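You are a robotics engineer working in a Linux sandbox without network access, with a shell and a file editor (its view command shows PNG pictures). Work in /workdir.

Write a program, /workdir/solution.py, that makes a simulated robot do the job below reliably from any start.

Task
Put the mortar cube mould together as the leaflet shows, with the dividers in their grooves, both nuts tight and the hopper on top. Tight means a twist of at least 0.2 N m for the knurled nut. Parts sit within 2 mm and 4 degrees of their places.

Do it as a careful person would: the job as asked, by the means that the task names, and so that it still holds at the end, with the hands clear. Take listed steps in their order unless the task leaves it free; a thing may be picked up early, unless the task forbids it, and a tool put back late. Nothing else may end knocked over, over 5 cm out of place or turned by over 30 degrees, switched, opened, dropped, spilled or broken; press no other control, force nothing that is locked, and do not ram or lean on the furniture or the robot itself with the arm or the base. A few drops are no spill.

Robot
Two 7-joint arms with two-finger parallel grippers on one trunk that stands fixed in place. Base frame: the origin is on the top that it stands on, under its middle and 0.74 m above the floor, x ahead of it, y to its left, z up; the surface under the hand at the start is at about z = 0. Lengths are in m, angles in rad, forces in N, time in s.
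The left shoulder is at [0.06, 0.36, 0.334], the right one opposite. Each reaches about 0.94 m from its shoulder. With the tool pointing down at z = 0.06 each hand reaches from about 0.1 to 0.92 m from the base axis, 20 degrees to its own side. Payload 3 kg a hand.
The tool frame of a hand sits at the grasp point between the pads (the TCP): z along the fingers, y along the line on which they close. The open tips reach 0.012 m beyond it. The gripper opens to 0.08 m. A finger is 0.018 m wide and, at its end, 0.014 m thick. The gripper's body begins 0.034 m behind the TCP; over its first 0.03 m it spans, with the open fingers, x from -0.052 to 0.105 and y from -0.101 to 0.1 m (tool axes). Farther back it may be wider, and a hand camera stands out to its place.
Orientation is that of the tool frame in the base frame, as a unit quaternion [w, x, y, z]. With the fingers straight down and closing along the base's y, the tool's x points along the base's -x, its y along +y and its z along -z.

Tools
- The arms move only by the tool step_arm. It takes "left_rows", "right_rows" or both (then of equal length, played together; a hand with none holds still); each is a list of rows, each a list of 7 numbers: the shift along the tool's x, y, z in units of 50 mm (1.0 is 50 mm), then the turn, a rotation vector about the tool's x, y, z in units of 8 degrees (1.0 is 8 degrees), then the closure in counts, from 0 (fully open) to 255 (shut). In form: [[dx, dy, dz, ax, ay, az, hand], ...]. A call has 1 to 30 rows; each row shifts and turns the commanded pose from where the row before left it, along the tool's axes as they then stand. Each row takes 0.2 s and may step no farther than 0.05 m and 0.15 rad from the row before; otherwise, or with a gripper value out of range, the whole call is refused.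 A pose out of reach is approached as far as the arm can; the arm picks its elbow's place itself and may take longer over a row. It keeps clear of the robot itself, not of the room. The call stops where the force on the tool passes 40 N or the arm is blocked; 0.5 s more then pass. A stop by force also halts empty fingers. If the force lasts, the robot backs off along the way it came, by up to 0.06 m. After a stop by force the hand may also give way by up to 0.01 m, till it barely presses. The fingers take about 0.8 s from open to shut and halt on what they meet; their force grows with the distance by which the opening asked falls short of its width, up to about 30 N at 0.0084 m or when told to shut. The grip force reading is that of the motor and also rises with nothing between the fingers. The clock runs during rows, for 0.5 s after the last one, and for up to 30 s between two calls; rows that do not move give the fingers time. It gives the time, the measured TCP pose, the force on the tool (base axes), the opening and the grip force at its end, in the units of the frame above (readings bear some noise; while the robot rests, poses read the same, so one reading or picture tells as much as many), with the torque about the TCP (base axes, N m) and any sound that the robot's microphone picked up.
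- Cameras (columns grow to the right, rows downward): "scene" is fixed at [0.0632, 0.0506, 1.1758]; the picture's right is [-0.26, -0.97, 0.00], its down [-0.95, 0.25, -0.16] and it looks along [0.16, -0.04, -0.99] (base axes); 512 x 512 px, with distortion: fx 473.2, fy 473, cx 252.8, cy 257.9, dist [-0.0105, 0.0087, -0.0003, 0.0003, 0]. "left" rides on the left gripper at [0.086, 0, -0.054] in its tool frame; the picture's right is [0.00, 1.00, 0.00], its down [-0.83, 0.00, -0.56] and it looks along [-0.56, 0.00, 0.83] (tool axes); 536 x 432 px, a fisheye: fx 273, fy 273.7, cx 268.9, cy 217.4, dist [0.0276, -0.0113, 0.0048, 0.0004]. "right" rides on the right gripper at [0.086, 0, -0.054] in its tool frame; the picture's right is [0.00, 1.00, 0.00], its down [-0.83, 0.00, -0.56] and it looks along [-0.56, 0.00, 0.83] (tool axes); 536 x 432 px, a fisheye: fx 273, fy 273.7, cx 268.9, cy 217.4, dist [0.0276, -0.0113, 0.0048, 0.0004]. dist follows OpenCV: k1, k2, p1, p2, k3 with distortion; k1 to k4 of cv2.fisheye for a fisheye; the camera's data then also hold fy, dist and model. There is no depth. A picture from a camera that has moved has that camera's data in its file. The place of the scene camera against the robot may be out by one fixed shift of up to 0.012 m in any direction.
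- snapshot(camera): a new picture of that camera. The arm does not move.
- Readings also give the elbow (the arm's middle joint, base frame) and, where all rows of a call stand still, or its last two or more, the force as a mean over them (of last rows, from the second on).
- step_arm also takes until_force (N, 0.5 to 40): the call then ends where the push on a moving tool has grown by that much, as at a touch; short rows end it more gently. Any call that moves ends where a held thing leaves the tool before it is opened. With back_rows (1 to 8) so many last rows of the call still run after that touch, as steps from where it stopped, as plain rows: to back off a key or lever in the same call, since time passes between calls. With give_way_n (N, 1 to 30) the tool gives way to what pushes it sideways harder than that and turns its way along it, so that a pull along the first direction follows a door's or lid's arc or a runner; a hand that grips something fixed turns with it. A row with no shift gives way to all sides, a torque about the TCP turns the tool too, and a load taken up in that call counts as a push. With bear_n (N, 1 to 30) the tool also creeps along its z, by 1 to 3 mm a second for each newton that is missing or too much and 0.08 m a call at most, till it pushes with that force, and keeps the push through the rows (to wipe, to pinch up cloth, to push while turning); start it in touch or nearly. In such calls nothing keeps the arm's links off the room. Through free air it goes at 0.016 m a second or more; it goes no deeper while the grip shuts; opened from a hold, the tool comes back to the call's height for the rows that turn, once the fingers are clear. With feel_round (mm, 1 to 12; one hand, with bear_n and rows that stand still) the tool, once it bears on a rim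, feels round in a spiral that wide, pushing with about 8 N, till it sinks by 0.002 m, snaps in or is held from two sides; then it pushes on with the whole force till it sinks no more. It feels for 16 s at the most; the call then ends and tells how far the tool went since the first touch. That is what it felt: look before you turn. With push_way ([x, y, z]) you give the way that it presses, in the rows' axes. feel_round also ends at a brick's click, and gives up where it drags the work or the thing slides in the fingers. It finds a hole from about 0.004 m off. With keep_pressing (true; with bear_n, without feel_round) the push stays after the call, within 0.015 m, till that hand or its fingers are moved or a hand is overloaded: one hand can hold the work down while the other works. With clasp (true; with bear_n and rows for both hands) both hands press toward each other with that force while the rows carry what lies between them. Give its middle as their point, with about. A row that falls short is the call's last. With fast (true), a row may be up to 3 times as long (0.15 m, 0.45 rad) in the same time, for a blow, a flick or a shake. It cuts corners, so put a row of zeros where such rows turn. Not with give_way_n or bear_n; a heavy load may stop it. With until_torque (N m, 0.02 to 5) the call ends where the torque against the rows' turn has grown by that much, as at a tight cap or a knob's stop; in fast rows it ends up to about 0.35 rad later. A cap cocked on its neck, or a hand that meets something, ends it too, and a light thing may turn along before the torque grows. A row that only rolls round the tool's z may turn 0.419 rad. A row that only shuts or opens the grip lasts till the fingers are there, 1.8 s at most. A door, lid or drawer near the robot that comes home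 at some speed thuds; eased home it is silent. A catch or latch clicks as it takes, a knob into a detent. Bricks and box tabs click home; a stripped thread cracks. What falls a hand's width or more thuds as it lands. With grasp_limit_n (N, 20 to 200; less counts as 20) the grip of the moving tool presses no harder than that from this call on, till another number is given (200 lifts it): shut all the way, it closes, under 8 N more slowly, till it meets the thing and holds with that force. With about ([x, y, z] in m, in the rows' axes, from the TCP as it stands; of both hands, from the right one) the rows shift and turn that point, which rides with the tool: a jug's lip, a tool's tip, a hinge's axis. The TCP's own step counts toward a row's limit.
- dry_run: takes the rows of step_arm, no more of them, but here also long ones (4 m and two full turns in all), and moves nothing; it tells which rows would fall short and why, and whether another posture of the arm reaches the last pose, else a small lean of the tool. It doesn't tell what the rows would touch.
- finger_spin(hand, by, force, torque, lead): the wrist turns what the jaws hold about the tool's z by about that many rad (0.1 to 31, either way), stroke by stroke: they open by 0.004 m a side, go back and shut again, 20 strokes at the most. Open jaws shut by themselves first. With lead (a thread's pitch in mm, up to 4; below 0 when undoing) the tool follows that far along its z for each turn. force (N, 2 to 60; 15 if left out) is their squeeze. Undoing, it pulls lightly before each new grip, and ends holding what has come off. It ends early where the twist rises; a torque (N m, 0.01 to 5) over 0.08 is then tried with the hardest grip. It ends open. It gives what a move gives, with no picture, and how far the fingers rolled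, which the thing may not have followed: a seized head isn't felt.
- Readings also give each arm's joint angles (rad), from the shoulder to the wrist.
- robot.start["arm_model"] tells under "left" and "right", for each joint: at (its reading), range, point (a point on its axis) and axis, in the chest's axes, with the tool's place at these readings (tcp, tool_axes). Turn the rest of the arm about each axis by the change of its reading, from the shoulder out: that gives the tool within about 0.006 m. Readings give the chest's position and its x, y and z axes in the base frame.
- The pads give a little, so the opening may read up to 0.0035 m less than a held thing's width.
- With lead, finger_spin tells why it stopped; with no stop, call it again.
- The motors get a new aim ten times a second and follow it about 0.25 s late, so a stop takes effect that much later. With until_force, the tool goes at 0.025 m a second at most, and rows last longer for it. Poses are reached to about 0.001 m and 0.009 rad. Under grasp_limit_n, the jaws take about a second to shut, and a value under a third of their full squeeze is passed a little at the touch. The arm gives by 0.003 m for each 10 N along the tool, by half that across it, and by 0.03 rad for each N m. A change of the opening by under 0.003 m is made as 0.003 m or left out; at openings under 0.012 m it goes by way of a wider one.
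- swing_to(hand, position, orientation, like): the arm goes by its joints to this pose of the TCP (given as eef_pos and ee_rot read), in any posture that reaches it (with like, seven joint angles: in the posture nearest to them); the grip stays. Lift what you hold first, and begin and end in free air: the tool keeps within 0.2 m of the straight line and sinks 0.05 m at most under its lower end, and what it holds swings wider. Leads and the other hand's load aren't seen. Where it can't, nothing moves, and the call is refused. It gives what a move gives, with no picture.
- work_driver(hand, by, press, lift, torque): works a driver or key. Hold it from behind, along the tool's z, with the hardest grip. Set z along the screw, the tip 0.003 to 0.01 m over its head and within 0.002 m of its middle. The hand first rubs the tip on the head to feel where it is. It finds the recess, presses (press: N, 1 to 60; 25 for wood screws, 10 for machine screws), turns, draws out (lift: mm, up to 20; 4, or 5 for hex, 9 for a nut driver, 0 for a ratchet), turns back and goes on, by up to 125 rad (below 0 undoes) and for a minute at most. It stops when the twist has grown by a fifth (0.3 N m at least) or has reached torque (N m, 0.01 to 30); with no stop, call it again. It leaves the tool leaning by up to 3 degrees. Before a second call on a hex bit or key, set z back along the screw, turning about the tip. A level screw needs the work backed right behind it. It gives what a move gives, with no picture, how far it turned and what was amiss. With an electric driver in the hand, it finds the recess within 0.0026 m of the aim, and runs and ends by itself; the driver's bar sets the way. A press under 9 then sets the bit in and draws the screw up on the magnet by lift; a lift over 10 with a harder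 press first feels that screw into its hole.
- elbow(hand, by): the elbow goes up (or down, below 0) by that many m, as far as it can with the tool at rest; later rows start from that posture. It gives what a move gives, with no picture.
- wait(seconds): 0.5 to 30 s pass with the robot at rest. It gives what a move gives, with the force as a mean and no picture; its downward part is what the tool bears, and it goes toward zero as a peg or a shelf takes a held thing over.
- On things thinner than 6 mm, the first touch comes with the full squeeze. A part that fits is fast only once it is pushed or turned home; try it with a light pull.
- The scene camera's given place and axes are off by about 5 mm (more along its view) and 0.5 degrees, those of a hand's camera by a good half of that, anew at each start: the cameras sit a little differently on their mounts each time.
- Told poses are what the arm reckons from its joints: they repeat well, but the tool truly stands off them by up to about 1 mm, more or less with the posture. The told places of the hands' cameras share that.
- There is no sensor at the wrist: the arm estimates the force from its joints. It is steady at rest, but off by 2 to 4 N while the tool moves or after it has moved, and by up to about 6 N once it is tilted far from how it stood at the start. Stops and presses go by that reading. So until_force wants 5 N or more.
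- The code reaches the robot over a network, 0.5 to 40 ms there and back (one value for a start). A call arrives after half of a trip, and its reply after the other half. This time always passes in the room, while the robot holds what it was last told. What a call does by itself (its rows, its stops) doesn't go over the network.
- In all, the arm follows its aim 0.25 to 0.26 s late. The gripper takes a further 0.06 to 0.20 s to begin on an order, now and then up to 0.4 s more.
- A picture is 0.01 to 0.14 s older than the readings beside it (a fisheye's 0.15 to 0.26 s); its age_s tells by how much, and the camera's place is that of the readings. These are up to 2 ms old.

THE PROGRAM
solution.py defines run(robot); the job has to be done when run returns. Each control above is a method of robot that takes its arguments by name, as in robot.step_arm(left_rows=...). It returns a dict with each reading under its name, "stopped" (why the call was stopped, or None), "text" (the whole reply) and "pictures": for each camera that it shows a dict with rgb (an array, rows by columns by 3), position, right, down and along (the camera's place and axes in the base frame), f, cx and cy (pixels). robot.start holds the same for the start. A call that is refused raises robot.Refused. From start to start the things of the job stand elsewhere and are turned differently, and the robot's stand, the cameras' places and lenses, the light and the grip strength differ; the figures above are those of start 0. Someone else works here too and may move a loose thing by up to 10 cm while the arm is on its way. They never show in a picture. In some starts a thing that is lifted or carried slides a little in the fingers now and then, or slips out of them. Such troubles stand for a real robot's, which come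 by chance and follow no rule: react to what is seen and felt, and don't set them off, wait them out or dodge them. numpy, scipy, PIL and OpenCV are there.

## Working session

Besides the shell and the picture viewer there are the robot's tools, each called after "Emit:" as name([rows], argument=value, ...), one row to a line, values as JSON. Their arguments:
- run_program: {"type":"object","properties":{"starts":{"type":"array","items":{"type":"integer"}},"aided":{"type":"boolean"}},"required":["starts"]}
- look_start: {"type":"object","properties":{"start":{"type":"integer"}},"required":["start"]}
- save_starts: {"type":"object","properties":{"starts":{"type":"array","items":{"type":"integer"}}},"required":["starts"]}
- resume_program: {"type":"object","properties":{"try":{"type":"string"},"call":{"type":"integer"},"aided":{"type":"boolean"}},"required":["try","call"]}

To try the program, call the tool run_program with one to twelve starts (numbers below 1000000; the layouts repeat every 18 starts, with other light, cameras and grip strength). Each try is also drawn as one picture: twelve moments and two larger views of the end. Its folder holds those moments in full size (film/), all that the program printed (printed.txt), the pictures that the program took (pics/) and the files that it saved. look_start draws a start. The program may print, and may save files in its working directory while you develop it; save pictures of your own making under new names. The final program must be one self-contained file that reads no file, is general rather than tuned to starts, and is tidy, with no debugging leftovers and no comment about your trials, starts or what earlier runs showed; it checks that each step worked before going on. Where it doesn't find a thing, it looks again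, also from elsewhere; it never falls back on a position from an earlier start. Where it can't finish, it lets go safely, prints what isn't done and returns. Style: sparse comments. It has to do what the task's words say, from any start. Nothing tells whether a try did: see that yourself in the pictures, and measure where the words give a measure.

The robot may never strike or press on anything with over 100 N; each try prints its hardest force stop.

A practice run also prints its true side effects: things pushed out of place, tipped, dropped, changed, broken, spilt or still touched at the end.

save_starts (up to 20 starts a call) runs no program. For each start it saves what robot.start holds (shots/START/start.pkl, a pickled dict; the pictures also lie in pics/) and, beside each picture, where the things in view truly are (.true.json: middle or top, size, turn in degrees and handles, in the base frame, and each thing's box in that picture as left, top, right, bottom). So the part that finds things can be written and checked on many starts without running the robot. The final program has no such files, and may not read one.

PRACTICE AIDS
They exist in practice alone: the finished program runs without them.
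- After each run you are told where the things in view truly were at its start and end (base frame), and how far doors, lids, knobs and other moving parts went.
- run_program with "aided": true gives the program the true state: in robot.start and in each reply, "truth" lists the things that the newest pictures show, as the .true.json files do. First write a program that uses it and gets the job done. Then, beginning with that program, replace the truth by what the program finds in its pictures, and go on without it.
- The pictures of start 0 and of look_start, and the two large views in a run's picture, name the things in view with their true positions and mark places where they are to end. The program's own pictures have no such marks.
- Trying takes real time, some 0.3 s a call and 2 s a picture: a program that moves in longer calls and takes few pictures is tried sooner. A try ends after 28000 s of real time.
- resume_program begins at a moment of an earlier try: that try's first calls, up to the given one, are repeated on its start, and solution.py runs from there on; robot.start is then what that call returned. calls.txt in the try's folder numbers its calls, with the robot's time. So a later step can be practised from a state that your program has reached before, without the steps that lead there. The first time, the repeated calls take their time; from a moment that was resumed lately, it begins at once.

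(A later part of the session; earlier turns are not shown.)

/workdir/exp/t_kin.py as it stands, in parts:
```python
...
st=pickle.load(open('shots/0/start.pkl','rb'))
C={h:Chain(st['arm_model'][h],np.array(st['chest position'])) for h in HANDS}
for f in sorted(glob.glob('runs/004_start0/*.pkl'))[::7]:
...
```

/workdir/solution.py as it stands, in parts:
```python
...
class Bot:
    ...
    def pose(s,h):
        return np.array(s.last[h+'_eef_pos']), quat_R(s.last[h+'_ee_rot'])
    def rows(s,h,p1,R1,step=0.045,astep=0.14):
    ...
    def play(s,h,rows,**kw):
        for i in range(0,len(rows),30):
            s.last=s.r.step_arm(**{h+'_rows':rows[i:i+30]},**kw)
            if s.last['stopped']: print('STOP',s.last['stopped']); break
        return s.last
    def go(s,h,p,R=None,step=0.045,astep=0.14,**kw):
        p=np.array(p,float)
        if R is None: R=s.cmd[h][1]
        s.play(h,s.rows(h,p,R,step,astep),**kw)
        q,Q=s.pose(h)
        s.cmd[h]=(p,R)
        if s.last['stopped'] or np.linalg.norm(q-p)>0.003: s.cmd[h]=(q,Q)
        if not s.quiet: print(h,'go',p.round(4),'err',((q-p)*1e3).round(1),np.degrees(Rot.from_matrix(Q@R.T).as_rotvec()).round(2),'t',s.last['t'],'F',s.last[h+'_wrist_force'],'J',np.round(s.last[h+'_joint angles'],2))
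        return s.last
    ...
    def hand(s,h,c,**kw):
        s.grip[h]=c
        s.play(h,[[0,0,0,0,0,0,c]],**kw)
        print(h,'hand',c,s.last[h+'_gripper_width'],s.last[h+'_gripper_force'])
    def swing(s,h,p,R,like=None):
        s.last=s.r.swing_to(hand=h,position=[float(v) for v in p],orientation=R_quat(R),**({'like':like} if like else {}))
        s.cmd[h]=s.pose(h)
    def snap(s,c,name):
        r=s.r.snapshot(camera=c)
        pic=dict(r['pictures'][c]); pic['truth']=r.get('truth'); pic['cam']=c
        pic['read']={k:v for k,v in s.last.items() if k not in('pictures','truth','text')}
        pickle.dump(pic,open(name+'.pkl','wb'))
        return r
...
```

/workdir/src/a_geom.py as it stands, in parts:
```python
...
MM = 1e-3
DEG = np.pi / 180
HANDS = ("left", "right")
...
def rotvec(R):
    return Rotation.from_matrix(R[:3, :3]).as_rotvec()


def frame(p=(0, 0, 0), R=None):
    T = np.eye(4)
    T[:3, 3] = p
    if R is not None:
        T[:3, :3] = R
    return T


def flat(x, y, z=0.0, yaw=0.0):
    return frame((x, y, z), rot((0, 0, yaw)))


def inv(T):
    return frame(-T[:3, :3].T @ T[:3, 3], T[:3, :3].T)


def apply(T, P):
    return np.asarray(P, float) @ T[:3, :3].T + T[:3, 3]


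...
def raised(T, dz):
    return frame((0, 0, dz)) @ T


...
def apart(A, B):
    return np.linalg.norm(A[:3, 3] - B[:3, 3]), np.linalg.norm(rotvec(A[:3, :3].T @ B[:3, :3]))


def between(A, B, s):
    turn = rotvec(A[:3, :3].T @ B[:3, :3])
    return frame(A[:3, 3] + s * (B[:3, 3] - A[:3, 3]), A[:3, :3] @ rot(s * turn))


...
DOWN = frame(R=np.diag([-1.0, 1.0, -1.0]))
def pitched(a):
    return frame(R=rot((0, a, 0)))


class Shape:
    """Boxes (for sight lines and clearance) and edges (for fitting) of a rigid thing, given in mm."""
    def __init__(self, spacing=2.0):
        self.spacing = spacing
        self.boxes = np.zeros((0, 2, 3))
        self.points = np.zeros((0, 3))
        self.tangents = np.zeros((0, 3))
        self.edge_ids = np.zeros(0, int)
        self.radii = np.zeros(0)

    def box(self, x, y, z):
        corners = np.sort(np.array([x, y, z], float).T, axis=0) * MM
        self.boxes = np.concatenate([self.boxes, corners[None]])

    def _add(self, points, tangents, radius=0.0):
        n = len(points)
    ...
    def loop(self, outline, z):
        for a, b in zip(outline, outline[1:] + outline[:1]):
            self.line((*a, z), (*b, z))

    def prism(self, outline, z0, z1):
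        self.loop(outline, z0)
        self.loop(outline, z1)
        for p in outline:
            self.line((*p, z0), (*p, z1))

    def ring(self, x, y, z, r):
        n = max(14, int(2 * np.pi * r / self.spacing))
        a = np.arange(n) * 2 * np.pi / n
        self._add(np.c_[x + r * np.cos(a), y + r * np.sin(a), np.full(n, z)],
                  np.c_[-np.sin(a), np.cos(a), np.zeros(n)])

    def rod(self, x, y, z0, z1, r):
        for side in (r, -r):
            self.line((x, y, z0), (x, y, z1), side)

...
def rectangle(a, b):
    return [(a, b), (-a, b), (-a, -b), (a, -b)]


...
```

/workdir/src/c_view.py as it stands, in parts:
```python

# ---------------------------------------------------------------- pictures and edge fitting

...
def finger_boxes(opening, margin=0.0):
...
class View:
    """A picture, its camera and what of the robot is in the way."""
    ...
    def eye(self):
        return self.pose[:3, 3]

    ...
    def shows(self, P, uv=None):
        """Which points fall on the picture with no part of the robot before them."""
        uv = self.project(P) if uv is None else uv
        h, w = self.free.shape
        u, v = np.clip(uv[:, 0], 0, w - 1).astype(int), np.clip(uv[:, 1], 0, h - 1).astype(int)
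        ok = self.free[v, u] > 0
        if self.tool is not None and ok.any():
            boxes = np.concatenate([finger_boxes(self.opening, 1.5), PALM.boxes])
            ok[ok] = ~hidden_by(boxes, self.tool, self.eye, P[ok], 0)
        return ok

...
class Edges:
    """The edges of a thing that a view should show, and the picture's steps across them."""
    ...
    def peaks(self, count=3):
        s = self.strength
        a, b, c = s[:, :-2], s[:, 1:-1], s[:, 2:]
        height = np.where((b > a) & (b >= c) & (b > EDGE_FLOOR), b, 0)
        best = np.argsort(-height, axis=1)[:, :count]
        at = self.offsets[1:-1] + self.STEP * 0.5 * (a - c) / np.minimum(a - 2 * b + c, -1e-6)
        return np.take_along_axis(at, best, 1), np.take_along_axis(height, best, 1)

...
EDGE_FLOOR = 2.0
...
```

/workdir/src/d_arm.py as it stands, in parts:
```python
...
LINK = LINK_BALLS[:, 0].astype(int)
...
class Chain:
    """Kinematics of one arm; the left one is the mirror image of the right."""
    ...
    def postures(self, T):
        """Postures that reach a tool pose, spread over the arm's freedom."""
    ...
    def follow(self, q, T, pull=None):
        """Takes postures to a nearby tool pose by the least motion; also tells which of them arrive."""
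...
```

View /workdir/tmp/m.png

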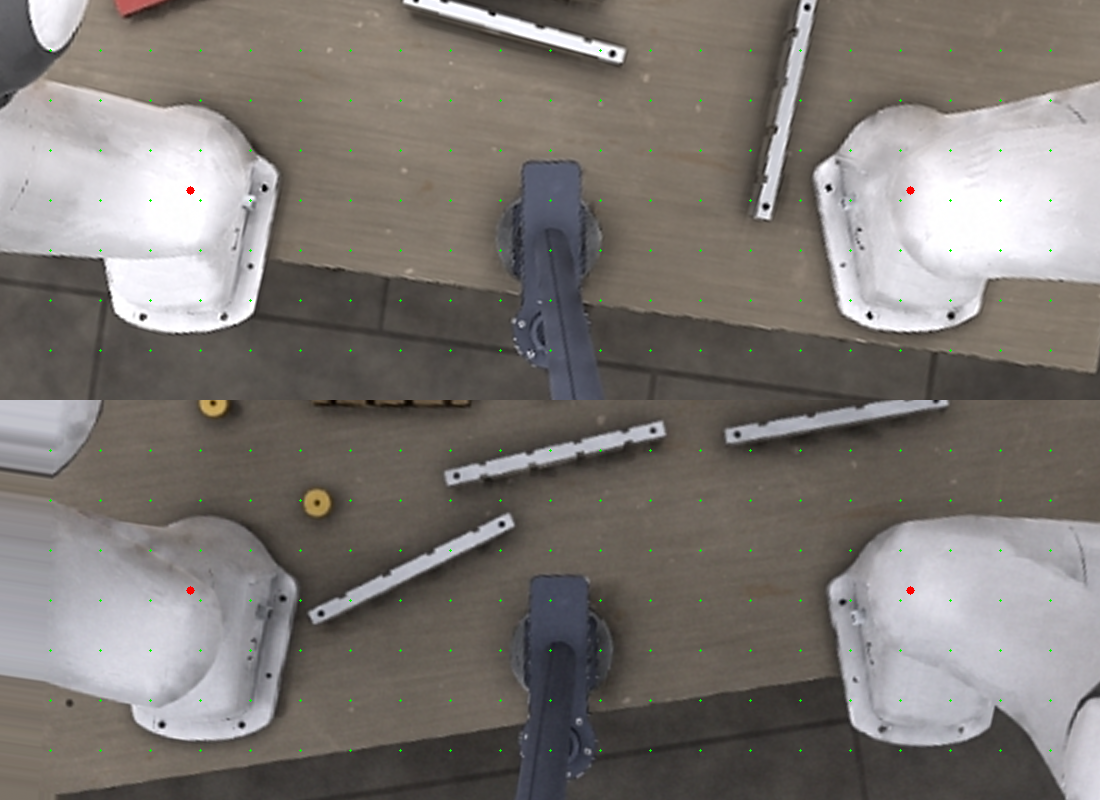

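```bash
cd /workdir
cat > src/b_shapes.py <<'E'


# ---------------------------------------------------------------- the kit and the hand, in mm

PLATE = 15
STUD_X, STUD_TOP, DOWEL_Y, DOWEL_TOP = 98, 76, 54, 28
WALL_HEIGHT = 40
GROOVES = (-72, -24, 24, 72)
RACK_SLOTS = (-57, -19, 19, 57)
RACK_FLOOR = 6
SHEET = (420, 297)
SHEET_LEAN = 54 * DEG


def base_shape():
    s = Shape()
    s.box((-118.9, 118.9), (-74.2, 74.2), (0, PLATE))
    s.loop(rectangle(118.9, 74.2), PLATE)
    s.loop(rectangle(119.6, 74.8), 0.3)
    for x in (STUD_X, -STUD_X):
        s.rod(x, 0, PLATE + 1, STUD_TOP - 1, 2.85)
        s.box((x - 2.1, x + 2.1), (-2.1, 2.1), (PLATE, STUD_TOP))
        for y in (DOWEL_Y, -DOWEL_Y):
            s.rod(x, y, PLATE, DOWEL_TOP - 3, 2.9)
            s.ring(x, y, DOWEL_TOP, 1.7)
            s.box((x - 2, x + 2), (y - 2, y + 2), (PLATE, DOWEL_TOP - 2))
    s.hull = s.boxes + np.array([[-1, -1, 0], [1, 1, 0]]) * MM
    return s


def wall_shape(two_sided):
    s = Shape()
    face = [(-109, 7)] + [p for g in GROOVES for p in ((g - 4.45, 7), (g - 4.45, 4), (g + 4.45, 4), (g + 4.45, 7))]
    face.append((109, 7))
    s.prism(face + ([(-x, -y) for x, y in face] if two_sided else [(109, -7), (-109, -7)]), 0, WALL_HEIGHT)
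    s.box((-109, 109), (-4 if two_sided else -7, 4), (0, WALL_HEIGHT))
    for a, b in zip([-109] + [g + 4.45 for g in GROOVES], [g - 4.45 for g in GROOVES] + [109]):
        s.box((a, b), (-7, 7), (0, WALL_HEIGHT))
    for x in (STUD_X, -STUD_X):
        s.ring(x, 0, WALL_HEIGHT, 3.25)
    return s


def divider_shape():
    s = Shape(1.5)
    s.box((-22.3, 22.3), (-3.85, 3.85), (0, 40))
    s.prism(rectangle(22.3, 3.85), 0, 40)
    return s


def rack_shape():
    s = Shape()
    s.box((-29.8, 29.8), (-77.9, 77.9), (0, RACK_FLOOR))
    s.loop(rectangle(29.8, 77.9), 0)
    for a, b in zip([-77.9] + [y + 4.5 for y in RACK_SLOTS], [y - 4.5 for y in RACK_SLOTS] + [77.9]):
        s.box((-29.8, 29.8), (a, b), (0, 18))
        s.loop([(29.8, a), (29.8, b), (-29.8, b), (-29.8, a)], 18)
    return s


def clamp_shape():
    s = Shape()
    s.box((-68.3, 68.3), (-10, 10), (8, 18))
    s.loop(rectangle(68.3, 10), 18)
    s.ring(0, 0, 18, 3.25)
    for p in rectangle(68.3, 10):
        s.line((*p, 0), (*p, 18))
    for e in (1, -1):
        s.box((e * 62.3, e * 68.3), (-10, 10), (0, 18))
        s.line((-62.3, e * 10, 8), (62.3, e * 10, 8))
        s.loop([(e * 62.3, 10), (e * 68.3, 10), (e * 68.3, -10), (e * 62.3, -10)], 0)
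    s.hull = s.boxes
    return s


def nut_shape():
    s, r = Shape(1.5), 13.2
    s.ring(0, 0, 17, r - 0.3)
    s.ring(0, 0, 0.3, r - 0.3)
    s.ring(0, 0, 17, 3)
    s.rod(0, 0, 1, 16, r)
    for a in np.arange(15, 90, 15) * DEG:
        x, y = (r - 0.3) * np.cos(a), (r - 0.3) * np.sin(a)
        s.box((-x, x), (-y, y), (0.3, 17))
    return s


def hopper_shape():
    s = Shape()
    s.prism(rectangle(71, 50), 10, 39)
    s.prism(rectangle(68.1, 47), 7, 39)
    s.loop(rectangle(83, 64.7), 10)
    for e in (1, -1):
        s.box((e * 68.1, e * 71), (-50, 50), (7, 39))
        s.box((-71, 71), (e * 47, e * 50), (7, 39))
        s.box((e * 68.1, e * 83), (-64.7, 64.7), (7, 10))
        s.box((-83, 83), (e * 47, e * 64.7), (7, 10))
        s.box((-83, 83), (e * 62.5, e * 64.7), (0, 10))
        s.line((-83, e * 65.3, 0), (83, e * 65.3, 0))
        s.line((e * 83, -62, 7), (e * 83, 62, 7))
    s.hull = s.boxes
    return s


def leaflet_shape():
    """The sheet on its stand: x runs from its foot to the back; the stand is taken as stairs."""
    s = Shape(4.0)
    w, back, top = SHEET[0] / 2, SHEET[1] * np.cos(SHEET_LEAN), SHEET[1] * np.sin(SHEET_LEAN)
    corners = [(0, -w, 3), (0, w, 3), (back, w, top + 3), (back, -w, top + 3)]
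    for a, b in zip(corners, corners[1:] + corners[:1]):
        s.line(a, b)
    for k in np.arange(1, 12) / 12:
        s.box((k * back + 4, back), (-w + 2, w - 2), (0, k * top))
    return s


SHAPES = {"base": base_shape(), "middle wall": wall_shape(True), "side wall": wall_shape(False),
          "divider": divider_shape(), "rack": rack_shape(), "clamp bar": clamp_shape(), "nut": nut_shape(),
          "hopper": hopper_shape(), "leaflet": leaflet_shape()}


def boxes_of(*rows):
    s = Shape()
    for row in rows:
        s.box(*row)
    return s.boxes


# A finger from its pad outward: half width, from and to along the closing line, from and to along the tool.
FINGER = [(9, 0, 15, -12, 12), (10, 6, 22, -24, -4), (11, 10, 28, -40, -18), (11, 0, 28, -40, -32)]
PALM = boxes_of(((-32, 29), (-104, 104), (-110, -35)))
HAND = boxes_of(((-33, 33), (-103, 103), (-110, -34)), ((-53, 0), (-22, 22), (-90, -34)),
                ((62, 106), (-22, 22), (-85, -34)), ((30, 70), (-10, 10), (-100, -55)))
MAST = boxes_of(((-52, 52), (-52, 52), (0, 105)), ((-115, 78), (-32, 32), (95, 138)),
                ((-55, 28), (-28, 28), (130, 300)), ((-95, -5), (-28, 28), (300, 500)),
                ((-180, -45), (-35, 35), (500, 1000)))
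PEDESTAL = boxes_of(((-150, 45), (-96, 96), (0, 16)), ((-135, 55), (-72, 72), (0, 95)))
E
python3 - <<'E'
import re
p='/workdir/src/a_geom.py'; s=open(p).read()
s=s.replace("""        self.radii = np.zeros(0)

""","""        self.radii = np.zeros(0)
        self.hull = None

    def bounds(self):
        return np.array([[self.boxes[:, 0].min(0), self.boxes[:, 1].max(0)]]) if self.hull is None else self.hull

""",1)
open(p,'w').write(s)
p='/workdir/src/c_view.py'; s=open(p).read()
s=s.replace("PALM.boxes","PALM")
open(p,'w').write(s)
E
cat >> src/d_arm.py <<'E'


class Obstacles:
    """Turned boxes, each with the room that has to be left round it."""

    def __init__(self):
        self.centres, self.axes = np.zeros((0, 3)), np.zeros((0, 3, 3))
        self.halves, self.margins = np.zeros((0, 3)), np.zeros(0)

    def add(self, boxes, T, margin):
        self.centres = np.r_[self.centres, apply(T, boxes.mean(1))]
        self.axes = np.r_[self.axes, np.tile(T[:3, :3], (len(boxes), 1, 1))]
        self.halves = np.r_[self.halves, (boxes[:, 1] - boxes[:, 0]) / 2]
        self.margins = np.r_[self.margins, np.full(len(boxes), margin)]

    def to_balls(self, balls):
        """The gap left by each row of balls."""
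        local = np.einsum("nkmi,mij->nkmj", balls[:, :, None, :3] - self.centres, self.axes, optimize=True)
        gap = np.linalg.norm(np.maximum(np.abs(local) - self.halves, 0), axis=3)
        return (gap - balls[:, :, 3:] - self.margins).min((1, 2), initial=1.0)

    def to_boxes(self, boxes, poses):
        """The gap left by the boxes at each of the poses, by separating axes."""
        R = poses[:, :3, :3]
        mid, half = boxes.mean(1), (boxes[:, 1] - boxes[:, 0]) / 2
        offset = self.centres - (np.einsum("nij,kj->nki", R, mid) + poses[:, None, :3, 3])[:, :, None]
        span = (np.einsum("nij,kj->nki", np.abs(R), half)[:, :, None]
                + np.einsum("mij,mj->mi", np.abs(self.axes), self.halves))
        n, k, m = np.nonzero((np.abs(offset) - span).max(3) < 0.05)
        t = np.einsum("pi,pij->pj", offset[n, k, m], R[n])
        B = np.einsum("pia,pij->paj", self.axes[m], R[n])
        A = np.broadcast_to(np.eye(3), B.shape)
        L = np.concatenate([A, B, np.cross(A[:, :, None], B[:, None]).reshape(-1, 9, 3)], 1)
        size = np.linalg.norm(L, axis=2)
        gap = (np.abs(np.einsum("pli,pi->pl", L, t)) - np.einsum("pli,pi->pl", np.abs(L), half[k])
               - np.einsum("pla,pa->pl", np.abs(np.einsum("pli,pai->pla", L, B)), self.halves[m]))
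        gap = np.where(size > 1e-3, gap / np.maximum(size, 1e-3), -1).max(1, initial=-1) - self.margins[m]
        least = np.full(len(poses), 0.04)
        np.minimum.at(least, n, gap)
        return least


def ball_gaps(a, b):
    return (np.linalg.norm(a[:, :, None, :3] - b[:, None, :, :3], axis=3) - a[:, :, None, 3] - b[:, None, :, 3]).min((1, 2))


def boxes_to_balls(boxes, poses, balls):
    local = np.einsum("nki,nij->nkj", balls[..., :3] - poses[:, None, :3, 3], poses[:, :3, :3])[:, :, None]
    gap = np.linalg.norm(np.maximum(np.maximum(boxes[:, 0] - local, local - boxes[:, 1]), 0), axis=3)
    return (gap - balls[..., 3:]).min((1, 2))
E
cat > src/e_robot.py <<'E'


# ---------------------------------------------------------------- moving an arm

PARK = np.array([-0.6, -0.6, 0, 1.9, 0, 1.84, -0.6])
SELF_MARGIN = 0.012
OPEN = 0.08


class Trouble(Exception):
    """A step did not work out."""


class Room:
    """What one arm has to keep clear of."""

    def __init__(self, arm, things, floor=0.0, other_q=None):
        self.arm, self.floor = arm, floor
        other = arm.other
        self.other = other.chain.balls(other.q if other_q is None else other_q)
        self.tall, self.all = Obstacles(), Obstacles()
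        for group in (self.tall, self.all):
            group.add(MAST, np.eye(4), 0.008)
            for thing in things:
                if thing.kind == "leaflet":
                    w, length = SHEET[0] / 2 + 2, SHEET[1] + 4
                    sheet = boxes_of(((0, length), (-w, w), (-60, 3)))
                    group.add(sheet, thing.pose @ pitched(-SHEET_LEAN), 0.008)
                    group.add(boxes_of(((120, 260), (-w, w), (0, 170))), thing.pose, 0.008)
        for one in (arm, other):
            self.all.add(PEDESTAL, flat(*one.chain.shoulder[:2]), 0.005)
        for thing in things:
            if thing.kind != "leaflet" and not thing.hand:
                self.all.add(thing.shape.bounds(), thing.pose, 0.0015)

    def hand_gap(self, tools, opening):
        boxes = np.concatenate([finger_boxes(opening), HAND])
        low = (tools[:, None, 2, 3] + np.minimum(tools[:, None, 2, :3] * boxes[:, 0], tools[:, None, 2, :3] * boxes[:, 1]).sum(2))
        return np.minimum(self.all.to_boxes(boxes, tools), low.min(1) - self.floor + 0.03 * (low.min(1) > self.floor))

    def load_gap(self, tools, load):
        kind, grip = load
        return self.all.to_boxes(SHAPES[kind].bounds(), tools @ grip)

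    def arm_gap(self, q, load=None):
        chain = self.arm.chain
        balls, tools = chain.balls(q), chain.tools(q)
        trunk = np.concatenate([balls[:, LINK <= 3], np.repeat(self.other, len(balls), 0)], 1)
        gaps = [self.tall.to_balls(balls[:, LINK >= 3]),
                (balls[:, LINK >= 3, 2] - balls[:, LINK >= 3, 3]).min(1) - 0.08 * (self.floor == 0) - self.floor + 0.07,
                ball_gaps(balls[:, LINK >= 2], self.other) - 2 * SELF_MARGIN,
                ball_gaps(balls[:, np.flatnonzero(LINK == 5)[-2]:-7], balls[:, LINK <= 2]) - SELF_MARGIN,
                boxes_to_balls(HAND, tools, trunk) - SELF_MARGIN]
        if load:
            gaps.append(boxes_to_balls(SHAPES[load[0]].bounds(), tools @ load[1], trunk))
        return np.min(gaps, 0)

    def passable(self, q0, q1, opening, load, margin=0.012):
        n = int(np.abs(q1 - q0).max() / 0.05) + 3
        s = np.linspace(0, 1, n)
        q = q0 + s[:, None] * (q1 - q0)
        tools = self.arm.chain.tools(q)
        gap = np.minimum(self.arm_gap(q, load), self.hand_gap(tools, opening))
        if load:
            gap = np.minimum(gap, self.load_gap(tools, load))
        way = np.r_[0, np.cumsum(np.linalg.norm(np.diff(tools[:, :3, 3], axis=0), axis=1) + 0.005)]
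        need = np.minimum(margin, np.minimum(min(gap[0], 0) + 0.1 * way, min(gap[-1], 0) + 0.1 * way[::-1]) - 0.003)
        lowest = min(tools[0, 2, 3], tools[-1, 2, 3])
        return bool((gap >= need).all() and tools[:, 2, 3].min() > min(lowest - 0.015, 0.16)
                    and tools[:, 2, 2].max() < -0.45)

    def route(self, q0, q1, opening, load):
        """Postures to swing through, or None."""
        chain = self.arm.chain
        if self.passable(q0, q1, opening, load):
            return [q1]
        for height in (0.22, 0.30, 0.40):
            ends = []
            for q in (q0, q1):
                T = chain.tools(q)[0]
                for z in np.arange(T[2, 3], height, 0.03):
                    higher, ok = chain.follow(q, frame((*T[:2, 3], z + 0.03), T[:3, :3]))
                    q = higher[0] if ok[0] and self.arm_gap(higher, load)[0] > 0 else q
                ends.append(q)
            a, b = ends
            middles = [[]]
            for q1_mid in ((a[0] + a[2] + b[0] + b[2]) / 2, a[0] + a[2], b[0] + b[2], 0.5):
                for reach in ((0, 0, 2.1, 0, 1.04), (0.2, 0, 2.2, (a[4] + b[4]) / 2, 0.3)):
                    middles.append([np.array([np.clip(q1_mid, -1.2, 1.2), *reach, (a[6] + b[6]) / 2])])
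            for middle in middles:
                way = [q0, a, *middle, b, q1]
                if all(self.passable(u, v, opening, load) for u, v in zip(way, way[1:])):
                    return [v for u, v in zip(way, way[1:]) if np.abs(u - v).max() > 1e-6]
        return None

    def strain(self, q, load=None):
        """How awkward postures are; infinite where they are not allowed."""
        slack, gap = self.arm.chain.slack(q), self.arm_gap(q, load)
        cost = (8 * (np.maximum(0.3 - slack, 0) ** 2).sum(1) + 0.12 * q[:, 2] ** 2 + 0.25 * q[:, 4] ** 2
                + 3 * np.maximum(1.0 - q[:, 3], 0) ** 2 + 40 * np.maximum(0.03 - gap, 0))
        return np.where((slack.min(1) > 0.03) & (gap > 0), cost, np.inf)

    def posture(self, path, load=None, near=None):
        """The best posture at the last of the tool poses from which straight moves pass all: (cost, posture)."""
        chain = self.arm.chain
        q = chain.postures(path[0])
        if not len(q):
            return np.inf, None
        cost = self.strain(q, load)
        order = np.argsort(cost)[:np.isfinite(cost).sum()]
        order = np.r_[order[:12:2], order[12::max(1, len(order) // 14)]]
        q, cost = q[order], cost[order]
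        for A, B in zip(path, path[1:]):
            d, a = apart(A, B)
            n = int(max(d / 0.035, a / 0.15)) + 1
            for k in range(n):
                if len(q):
                    q, ok = chain.follow(q, between(A, B, (k + 1) / n))
                    cost = np.where(ok, np.maximum(cost, self.strain(q, load)), np.inf)
                    q, cost = q[np.isfinite(cost)], cost[np.isfinite(cost)]
        if not len(q):
            return np.inf, None
        total = cost + (0 if near is None else 0.1 * np.abs(q - near).max(1))
        return cost[np.argmin(total)], q[np.argmin(total)]


class Arm:
    """One arm with its gripper and camera."""

    def __init__(self, robot, readings, hand):
        self.robot, self.readings, self.hand = robot, readings, hand
        self.chain = Chain(robot.start["arm_model"][hand], np.array(robot.start["chest position"]))
        self.other = None
        self.trim = np.eye(4)
        self.aim = self.pose
        self.closure = self.counts(self.opening)
        self.held = None

    @property
    def pose(self):
        w, x, y, z = self.readings[self.hand + "_ee_rot"]
        return frame(self.readings[self.hand + "_eef_pos"], Rotation.from_quat([x, y, z, w]).as_matrix())

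    @property
    def q(self):
        return np.array(self.readings[self.hand + "_joint angles"])

    @property
    def opening(self):
        return self.readings[self.hand + "_gripper_width"]

    @property
    def force(self):
        return np.array(self.readings[self.hand + "_wrist_force"])

    @property
    def load(self):
        return self.held and (self.held.kind, self.held.pose)

    @staticmethod
    def counts(opening):
        return int(np.clip(round(255 * (1 - opening / OPEN)), 0, 255))

    def call(self, name, **arguments):
        try:
            reply = getattr(self.robot, name)(**arguments)
        except self.robot.Refused as refusal:
            raise Trouble(f"the {self.hand} arm refused: {refusal}") from None
        if "t" in reply:
            self.readings.update(reply)
        return reply

    def rows(self, targets, step, turn=0.14):
        rows, now = [], self.aim
        for target in targets:
            d, a = apart(now, target)
            n, start = int(max(d / step, a / turn)) + 1, now
            for k in range(n):
                after = between(start, target, (k + 1) / n)
                shift = inv(now) @ after
                rows.append([*map(float, shift[:3, 3] / 0.05), *map(float, rotvec(shift) / (8 * DEG)), self.closure])
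                now = after
        return rows

    def move(self, *targets, step=0.03, **options):
        """Goes straight through the tool poses; returns why it stopped, or None."""
        rows = self.rows(targets, step)
        for k in range(0, len(rows), 30):
            stopped = self.call("step_arm", **{self.hand + "_rows": rows[k:k + 30]}, **options)["stopped"]
            if stopped:
                self.aim = self.pose
                return stopped
        d, a = apart(self.pose, targets[-1])
        self.aim = targets[-1] if d < 0.005 and a < 0.04 else self.pose
        return None

    def can_move(self, *targets):
        reply = self.call("dry_run", **{self.hand + "_rows": self.rows(targets, 0.03)[:30]})
        return "short" not in reply["text"]

    def grip(self, opening):
        if self.counts(opening) != self.closure:
            self.closure = self.counts(opening)
            self.call("step_arm", **{self.hand + "_rows": [[0, 0, 0, 0, 0, 0, self.closure]]})

    def swing(self, q):
        """Goes by the joints, in pieces that keep the tool close to the path that was checked."""
        start = self.q
        n = int(np.abs((q - start)[:6]).max() / 1.3) + 1
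        for k in range(n):
            like = start + (q - start) * (k + 1) / n
            T = self.chain.tools(like)[0]
            x, y, z, w = Rotation.from_matrix(T[:3, :3]).as_quat()
            reply = self.call("swing_to", hand=self.hand, position=T[:3, 3].tolist(),
                              orientation=[float(v) for v in (w, x, y, z)], like=like.tolist())
            self.aim = self.pose if reply["stopped"] else T
            if reply["stopped"]:
                raise Trouble(f"the {self.hand} arm was stopped: {reply['stopped']}")

    def travel(self, q, room):
        if np.abs(q - self.q).max() < 0.02:
            return
        way = room.route(self.q, q, self.opening, self.load)
        if way is None:
            raise Trouble(f"no free way for the {self.hand} arm")
        for posture in way:
            self.swing(posture)

    def look(self):
        picture = self.call("snapshot", camera=self.hand)["pictures"][self.hand]
        balls = np.r_[self.chain.balls(self.q)[0, LINK <= 4], self.other.chain.balls(self.other.q)[0]]
        balls[:, 3] += 0.006
        return View(picture, self.trim, self.pose, self.opening, balls)
E
cat > exp/dev.py <<'E'
import pickle,glob,sys,os,time
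def _src(*fs):
    for f in fs: exec(compile(open('/workdir/'+f).read(),f,'exec'),globals())
_src(*[f[len('/workdir/'):] for f in sorted(glob.glob('/workdir/src/*.py'))])
np.set_printoptions(suppress=True,linewidth=200,precision=2)
def tool_of(rd,h):
    q=rd[h+'_ee_rot']; return frame(rd[h+'_eef_pos'],Rotation.from_quat([*q[1:],q[0]]).as_matrix())
class Fake:
    class Refused(Exception): pass
    def __init__(s,n=0): s.start=pickle.load(open(f'/workdir/shots/{n%18}/start.pkl','rb'))
def fake_arms(n=0,robot=None):
    robot=robot or Fake(n); rd=dict(robot.start); arms={h:Arm(robot,rd,h) for h in HANDS}
    arms['left'].other,arms['right'].other=arms['right'],arms['left']; return arms
def load(f,arms):
    p=pickle.load(open(f,'rb')); h=p['cam']; a=arms[h]; a.readings.update(p['read'])
    a.robot.snapshot=lambda camera:{'pictures':{h:p}}
    v=a.look(); v.name=os.path.basename(f); v.hand=h; v.truth=p.get('truth'); v.read=p['read']; return v
def overlay(v,things,sc=2,crop=None,others=None):
    im=v.rgb.astype(np.uint8)[...,::-1].copy(); im[v.free==0]//=2
    im=cv2.resize(im,None,fx=sc,fy=sc,interpolation=cv2.INTER_CUBIC)
    for t in things:
        e=Edges(v,t,others or things,2.5)
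        if not len(e): continue
        at,hh=e.peaks(); ok=((np.abs(at)<1)&(hh>1.3*EDGE_FLOOR)).any(1)
        for uv,o in zip(e.uv,ok):
            cv2.circle(im,tuple(np.rint(((uv+.5)*sc-.5)*4).astype(int)),2 if sc<2 else 3,(0,255,0) if o else (255,0,255),-1,cv2.LINE_AA,2)
    if crop: im=im[int(crop[1]*sc):int(crop[3]*sc),int(crop[0]*sc):int(crop[2]*sc)]
    return im[::-1,::-1] if v.fisheye else im
def sheet(ims,cols,out='/workdir/tmp/m.png'):
    H=max(i.shape[0] for i in ims);W=max(i.shape[1] for i in ims)
    ims=[cv2.copyMakeBorder(np.ascontiguousarray(i),0,H-i.shape[0],0,W-i.shape[1],0) for i in ims]
    while len(ims)%cols: ims.append(np.zeros_like(ims[0]))
    cv2.imwrite(out,np.vstack([np.hstack(ims[r:r+cols]) for r in range(0,len(ims),cols)]))
E
cat > exp/rec.py <<'E'


# dev recorder: saves every snapshot with readings, logs every call
import pickle as _pk, time as _tm
np.set_printoptions(suppress=True, linewidth=200, precision=2)
_call = Arm.call
_count = [0]
def _logged(self, name, **kw):
    try:
        r = _call(self, name, **kw)
    except Trouble as e:
        open('log.txt', 'a').write(f'REFUSED {name} {e}\n'); raise
    if name == 'snapshot':
        c = kw['camera']; p = dict(r['pictures'][c]); p['cam'] = c; p['truth'] = r.get('truth')
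        p['read'] = {k: v for k, v in self.readings.items() if k not in ('pictures', 'truth', 'text', 'arm_model', 'scene', 'left', 'right')}
        _pk.dump(p, open(f's{_count[0]:03d}.pkl', 'wb')); line = f'snap s{_count[0]:03d} {c}'; _count[0] += 1
    elif 't' in r:
        h = self.hand
        opts = {k: v for k, v in kw.items() if not k.endswith('_rows') and k not in ('position', 'orientation', 'like', 'hand')}
        line = f"{r['t']:6.1f} {name} {h} n={len(kw.get(h + '_rows', []))} {opts} p={np.round(np.array(r[h + '_eef_pos']) * 1e3, 1)} F={r[h + '_wrist_force']} w={r[h + '_gripper_width']} J={np.round(r[h + '_joint angles'], 2)}"
        if 'like' in kw: line += f" dq={np.abs(np.array(kw['like']) - r[h + '_joint angles']).max():.2f}"
        extra = [l for l in r['text'].split('\n') if not l.startswith(('t:', 'left_', 'right_', 'chest', 'left joints', 'right joints'))]
        if extra: line += ' | ' + ' / '.join(extra)
    else:
        line = f"{name} {r['text']}"
    open('log.txt', 'a').write(line + '\n')
    return r
Arm.call = _logged
E
cat > exp/e4.py <<'E'
def run(robot):
    rd=dict(robot.start); arms=[Arm(robot,rd,h) for h in HANDS]; arms[0].other,arms[1].other=arms[1],arms[0]
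    for a in arms:
        a.move(raised(a.aim,max(0,.36-a.aim[2,3])))
    for a in arms:
        a.travel(PARK,Room(a,[],0.27))
    for a in arms:
        s=np.sign(a.chain.shoulder[1])
        for x,y,yaw,p in [(.33,.62,0,34),(.55,.45,0,20),(.55,.13,0,20),(.28,.13,0,34)]:
            room=Room(a,[],.27); c,q=room.posture([flat(x,s*y,.34,s*yaw*DEG)@DOWN@pitched(p*DEG)],near=a.q)
            a.travel(q,room); a.look()
        room=Room(a,[],.12)
        T=flat(.30,s*.0,.20,-s*.0)@DOWN@pitched(0)
        c,q=room.posture([T]); 
        for q7 in (1.6,-.3,-2.2):
            q=q.copy(); q[6]=q7; a.travel(q,room); a.look()
        a.travel(PARK,room)
E
cat src/*.py exp/rec.py exp/e4.py > solution.py; cat > exp/t_e4.py <<'E'
exec(open('/workdir/exp/dev.py').read())
def sw(self,q): self.readings[self.hand+'_joint angles']=list(q); print('  swing',self.hand,q,self.chain.tools(q)[0][:3,3])
Arm.swing=sw
def mv(self,T,**k):
    q=self.q; A=self.chain.tools(q)[0]
    for s in np.linspace(0,1,6)[1:]: q=self.chain.follow(q,between(A,T,s))[0][0]
    self.readings[self.hand+'_joint angles']=list(q)
Arm.move=mv; Arm.look=lambda s:None
exec(open('exp/e4.py').read())
t=time.time(); run(Fake(4)); print(time.time()-t)
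import io,contextlib
for n in range(18):
    with contextlib.redirect_stdout(io.StringIO()) as o: run(Fake(n))
    print(o.getvalue().count('swing'),end=' ')
E
python3 exp/t_e4.py
```

```text
  swing left [-0.6  -0.6   0.    1.9   0.    1.84 -0.6 ] [0.33 0.54 0.62]
  swing right [-0.6  -0.6   0.    1.9   0.    1.84 -0.6 ] [ 0.33 -0.54  0.62]
  swing left [-0.66 -0.23  0.07  2.28 -0.31  1.59 -0.53] [0.33 0.62 0.34]
  swing left [-0.35  0.06  0.2   1.93 -0.06  1.5  -0.14] [0.55 0.45 0.34]
  swing left [0.07 0.18 0.34 1.78 0.08 1.5  0.4 ] [0.55 0.13 0.34]
  swing left [ 0.79 -0.41 -0.18  2.46  0.27  1.58  0.58] [0.28 0.13 0.34]
  swing left [ 0.91 -0.13  0.07  2.6   0.01  0.67  1.6 ] [0.3 0.  0.2]
  swing left [ 0.91 -0.13  0.07  2.6   0.01  0.67 -0.3 ] [0.3 0.  0.2]
  swing left [ 0.91 -0.13  0.07  2.6   0.01  0.67 -2.2 ] [0.3 0.  0.2]
  swing left [-0.6  -0.6   0.    1.9   0.    1.84 -0.6 ] [0.33 0.54 0.62]
  swing right [-0.66 -0.22  0.07  2.28 -0.31  1.59 -0.53] [ 0.33 -0.62  0.34]
  swing right [-0.36  0.06  0.21  1.93 -0.06  1.5  -0.14] [ 0.55 -0.45  0.34]
  swing right [0.07 0.18 0.34 1.78 0.08 1.5  0.4 ] [ 0.55 -0.13  0.34]
  swing right [ 0.79 -0.41 -0.18  2.46  0.27  1.58  0.58] [ 0.28 -0.13  0.34]
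  swing right [ 0.91 -0.13  0.07  2.6   0.01  0.67  1.6 ] [ 0.3 -0.   0.2]
  swing right [ 0.91 -0.13  0.07  2.6   0.01  0.67 -0.3 ] [ 0.3 -0.   0.2]
  swing right [ 0.91 -0.13  0.07  2.6   0.01  0.67 -2.2 ] [ 0.3 -0.   0.2]
  swing right [-0.6  -0.6   0.    1.9   0.    1.84 -0.6 ] [ 0.33 -0.54  0.62]
0.1683821678161621
18 18 18 18 18 18 18 18 18 18 18 18 18 18 18 18 18 18 
```

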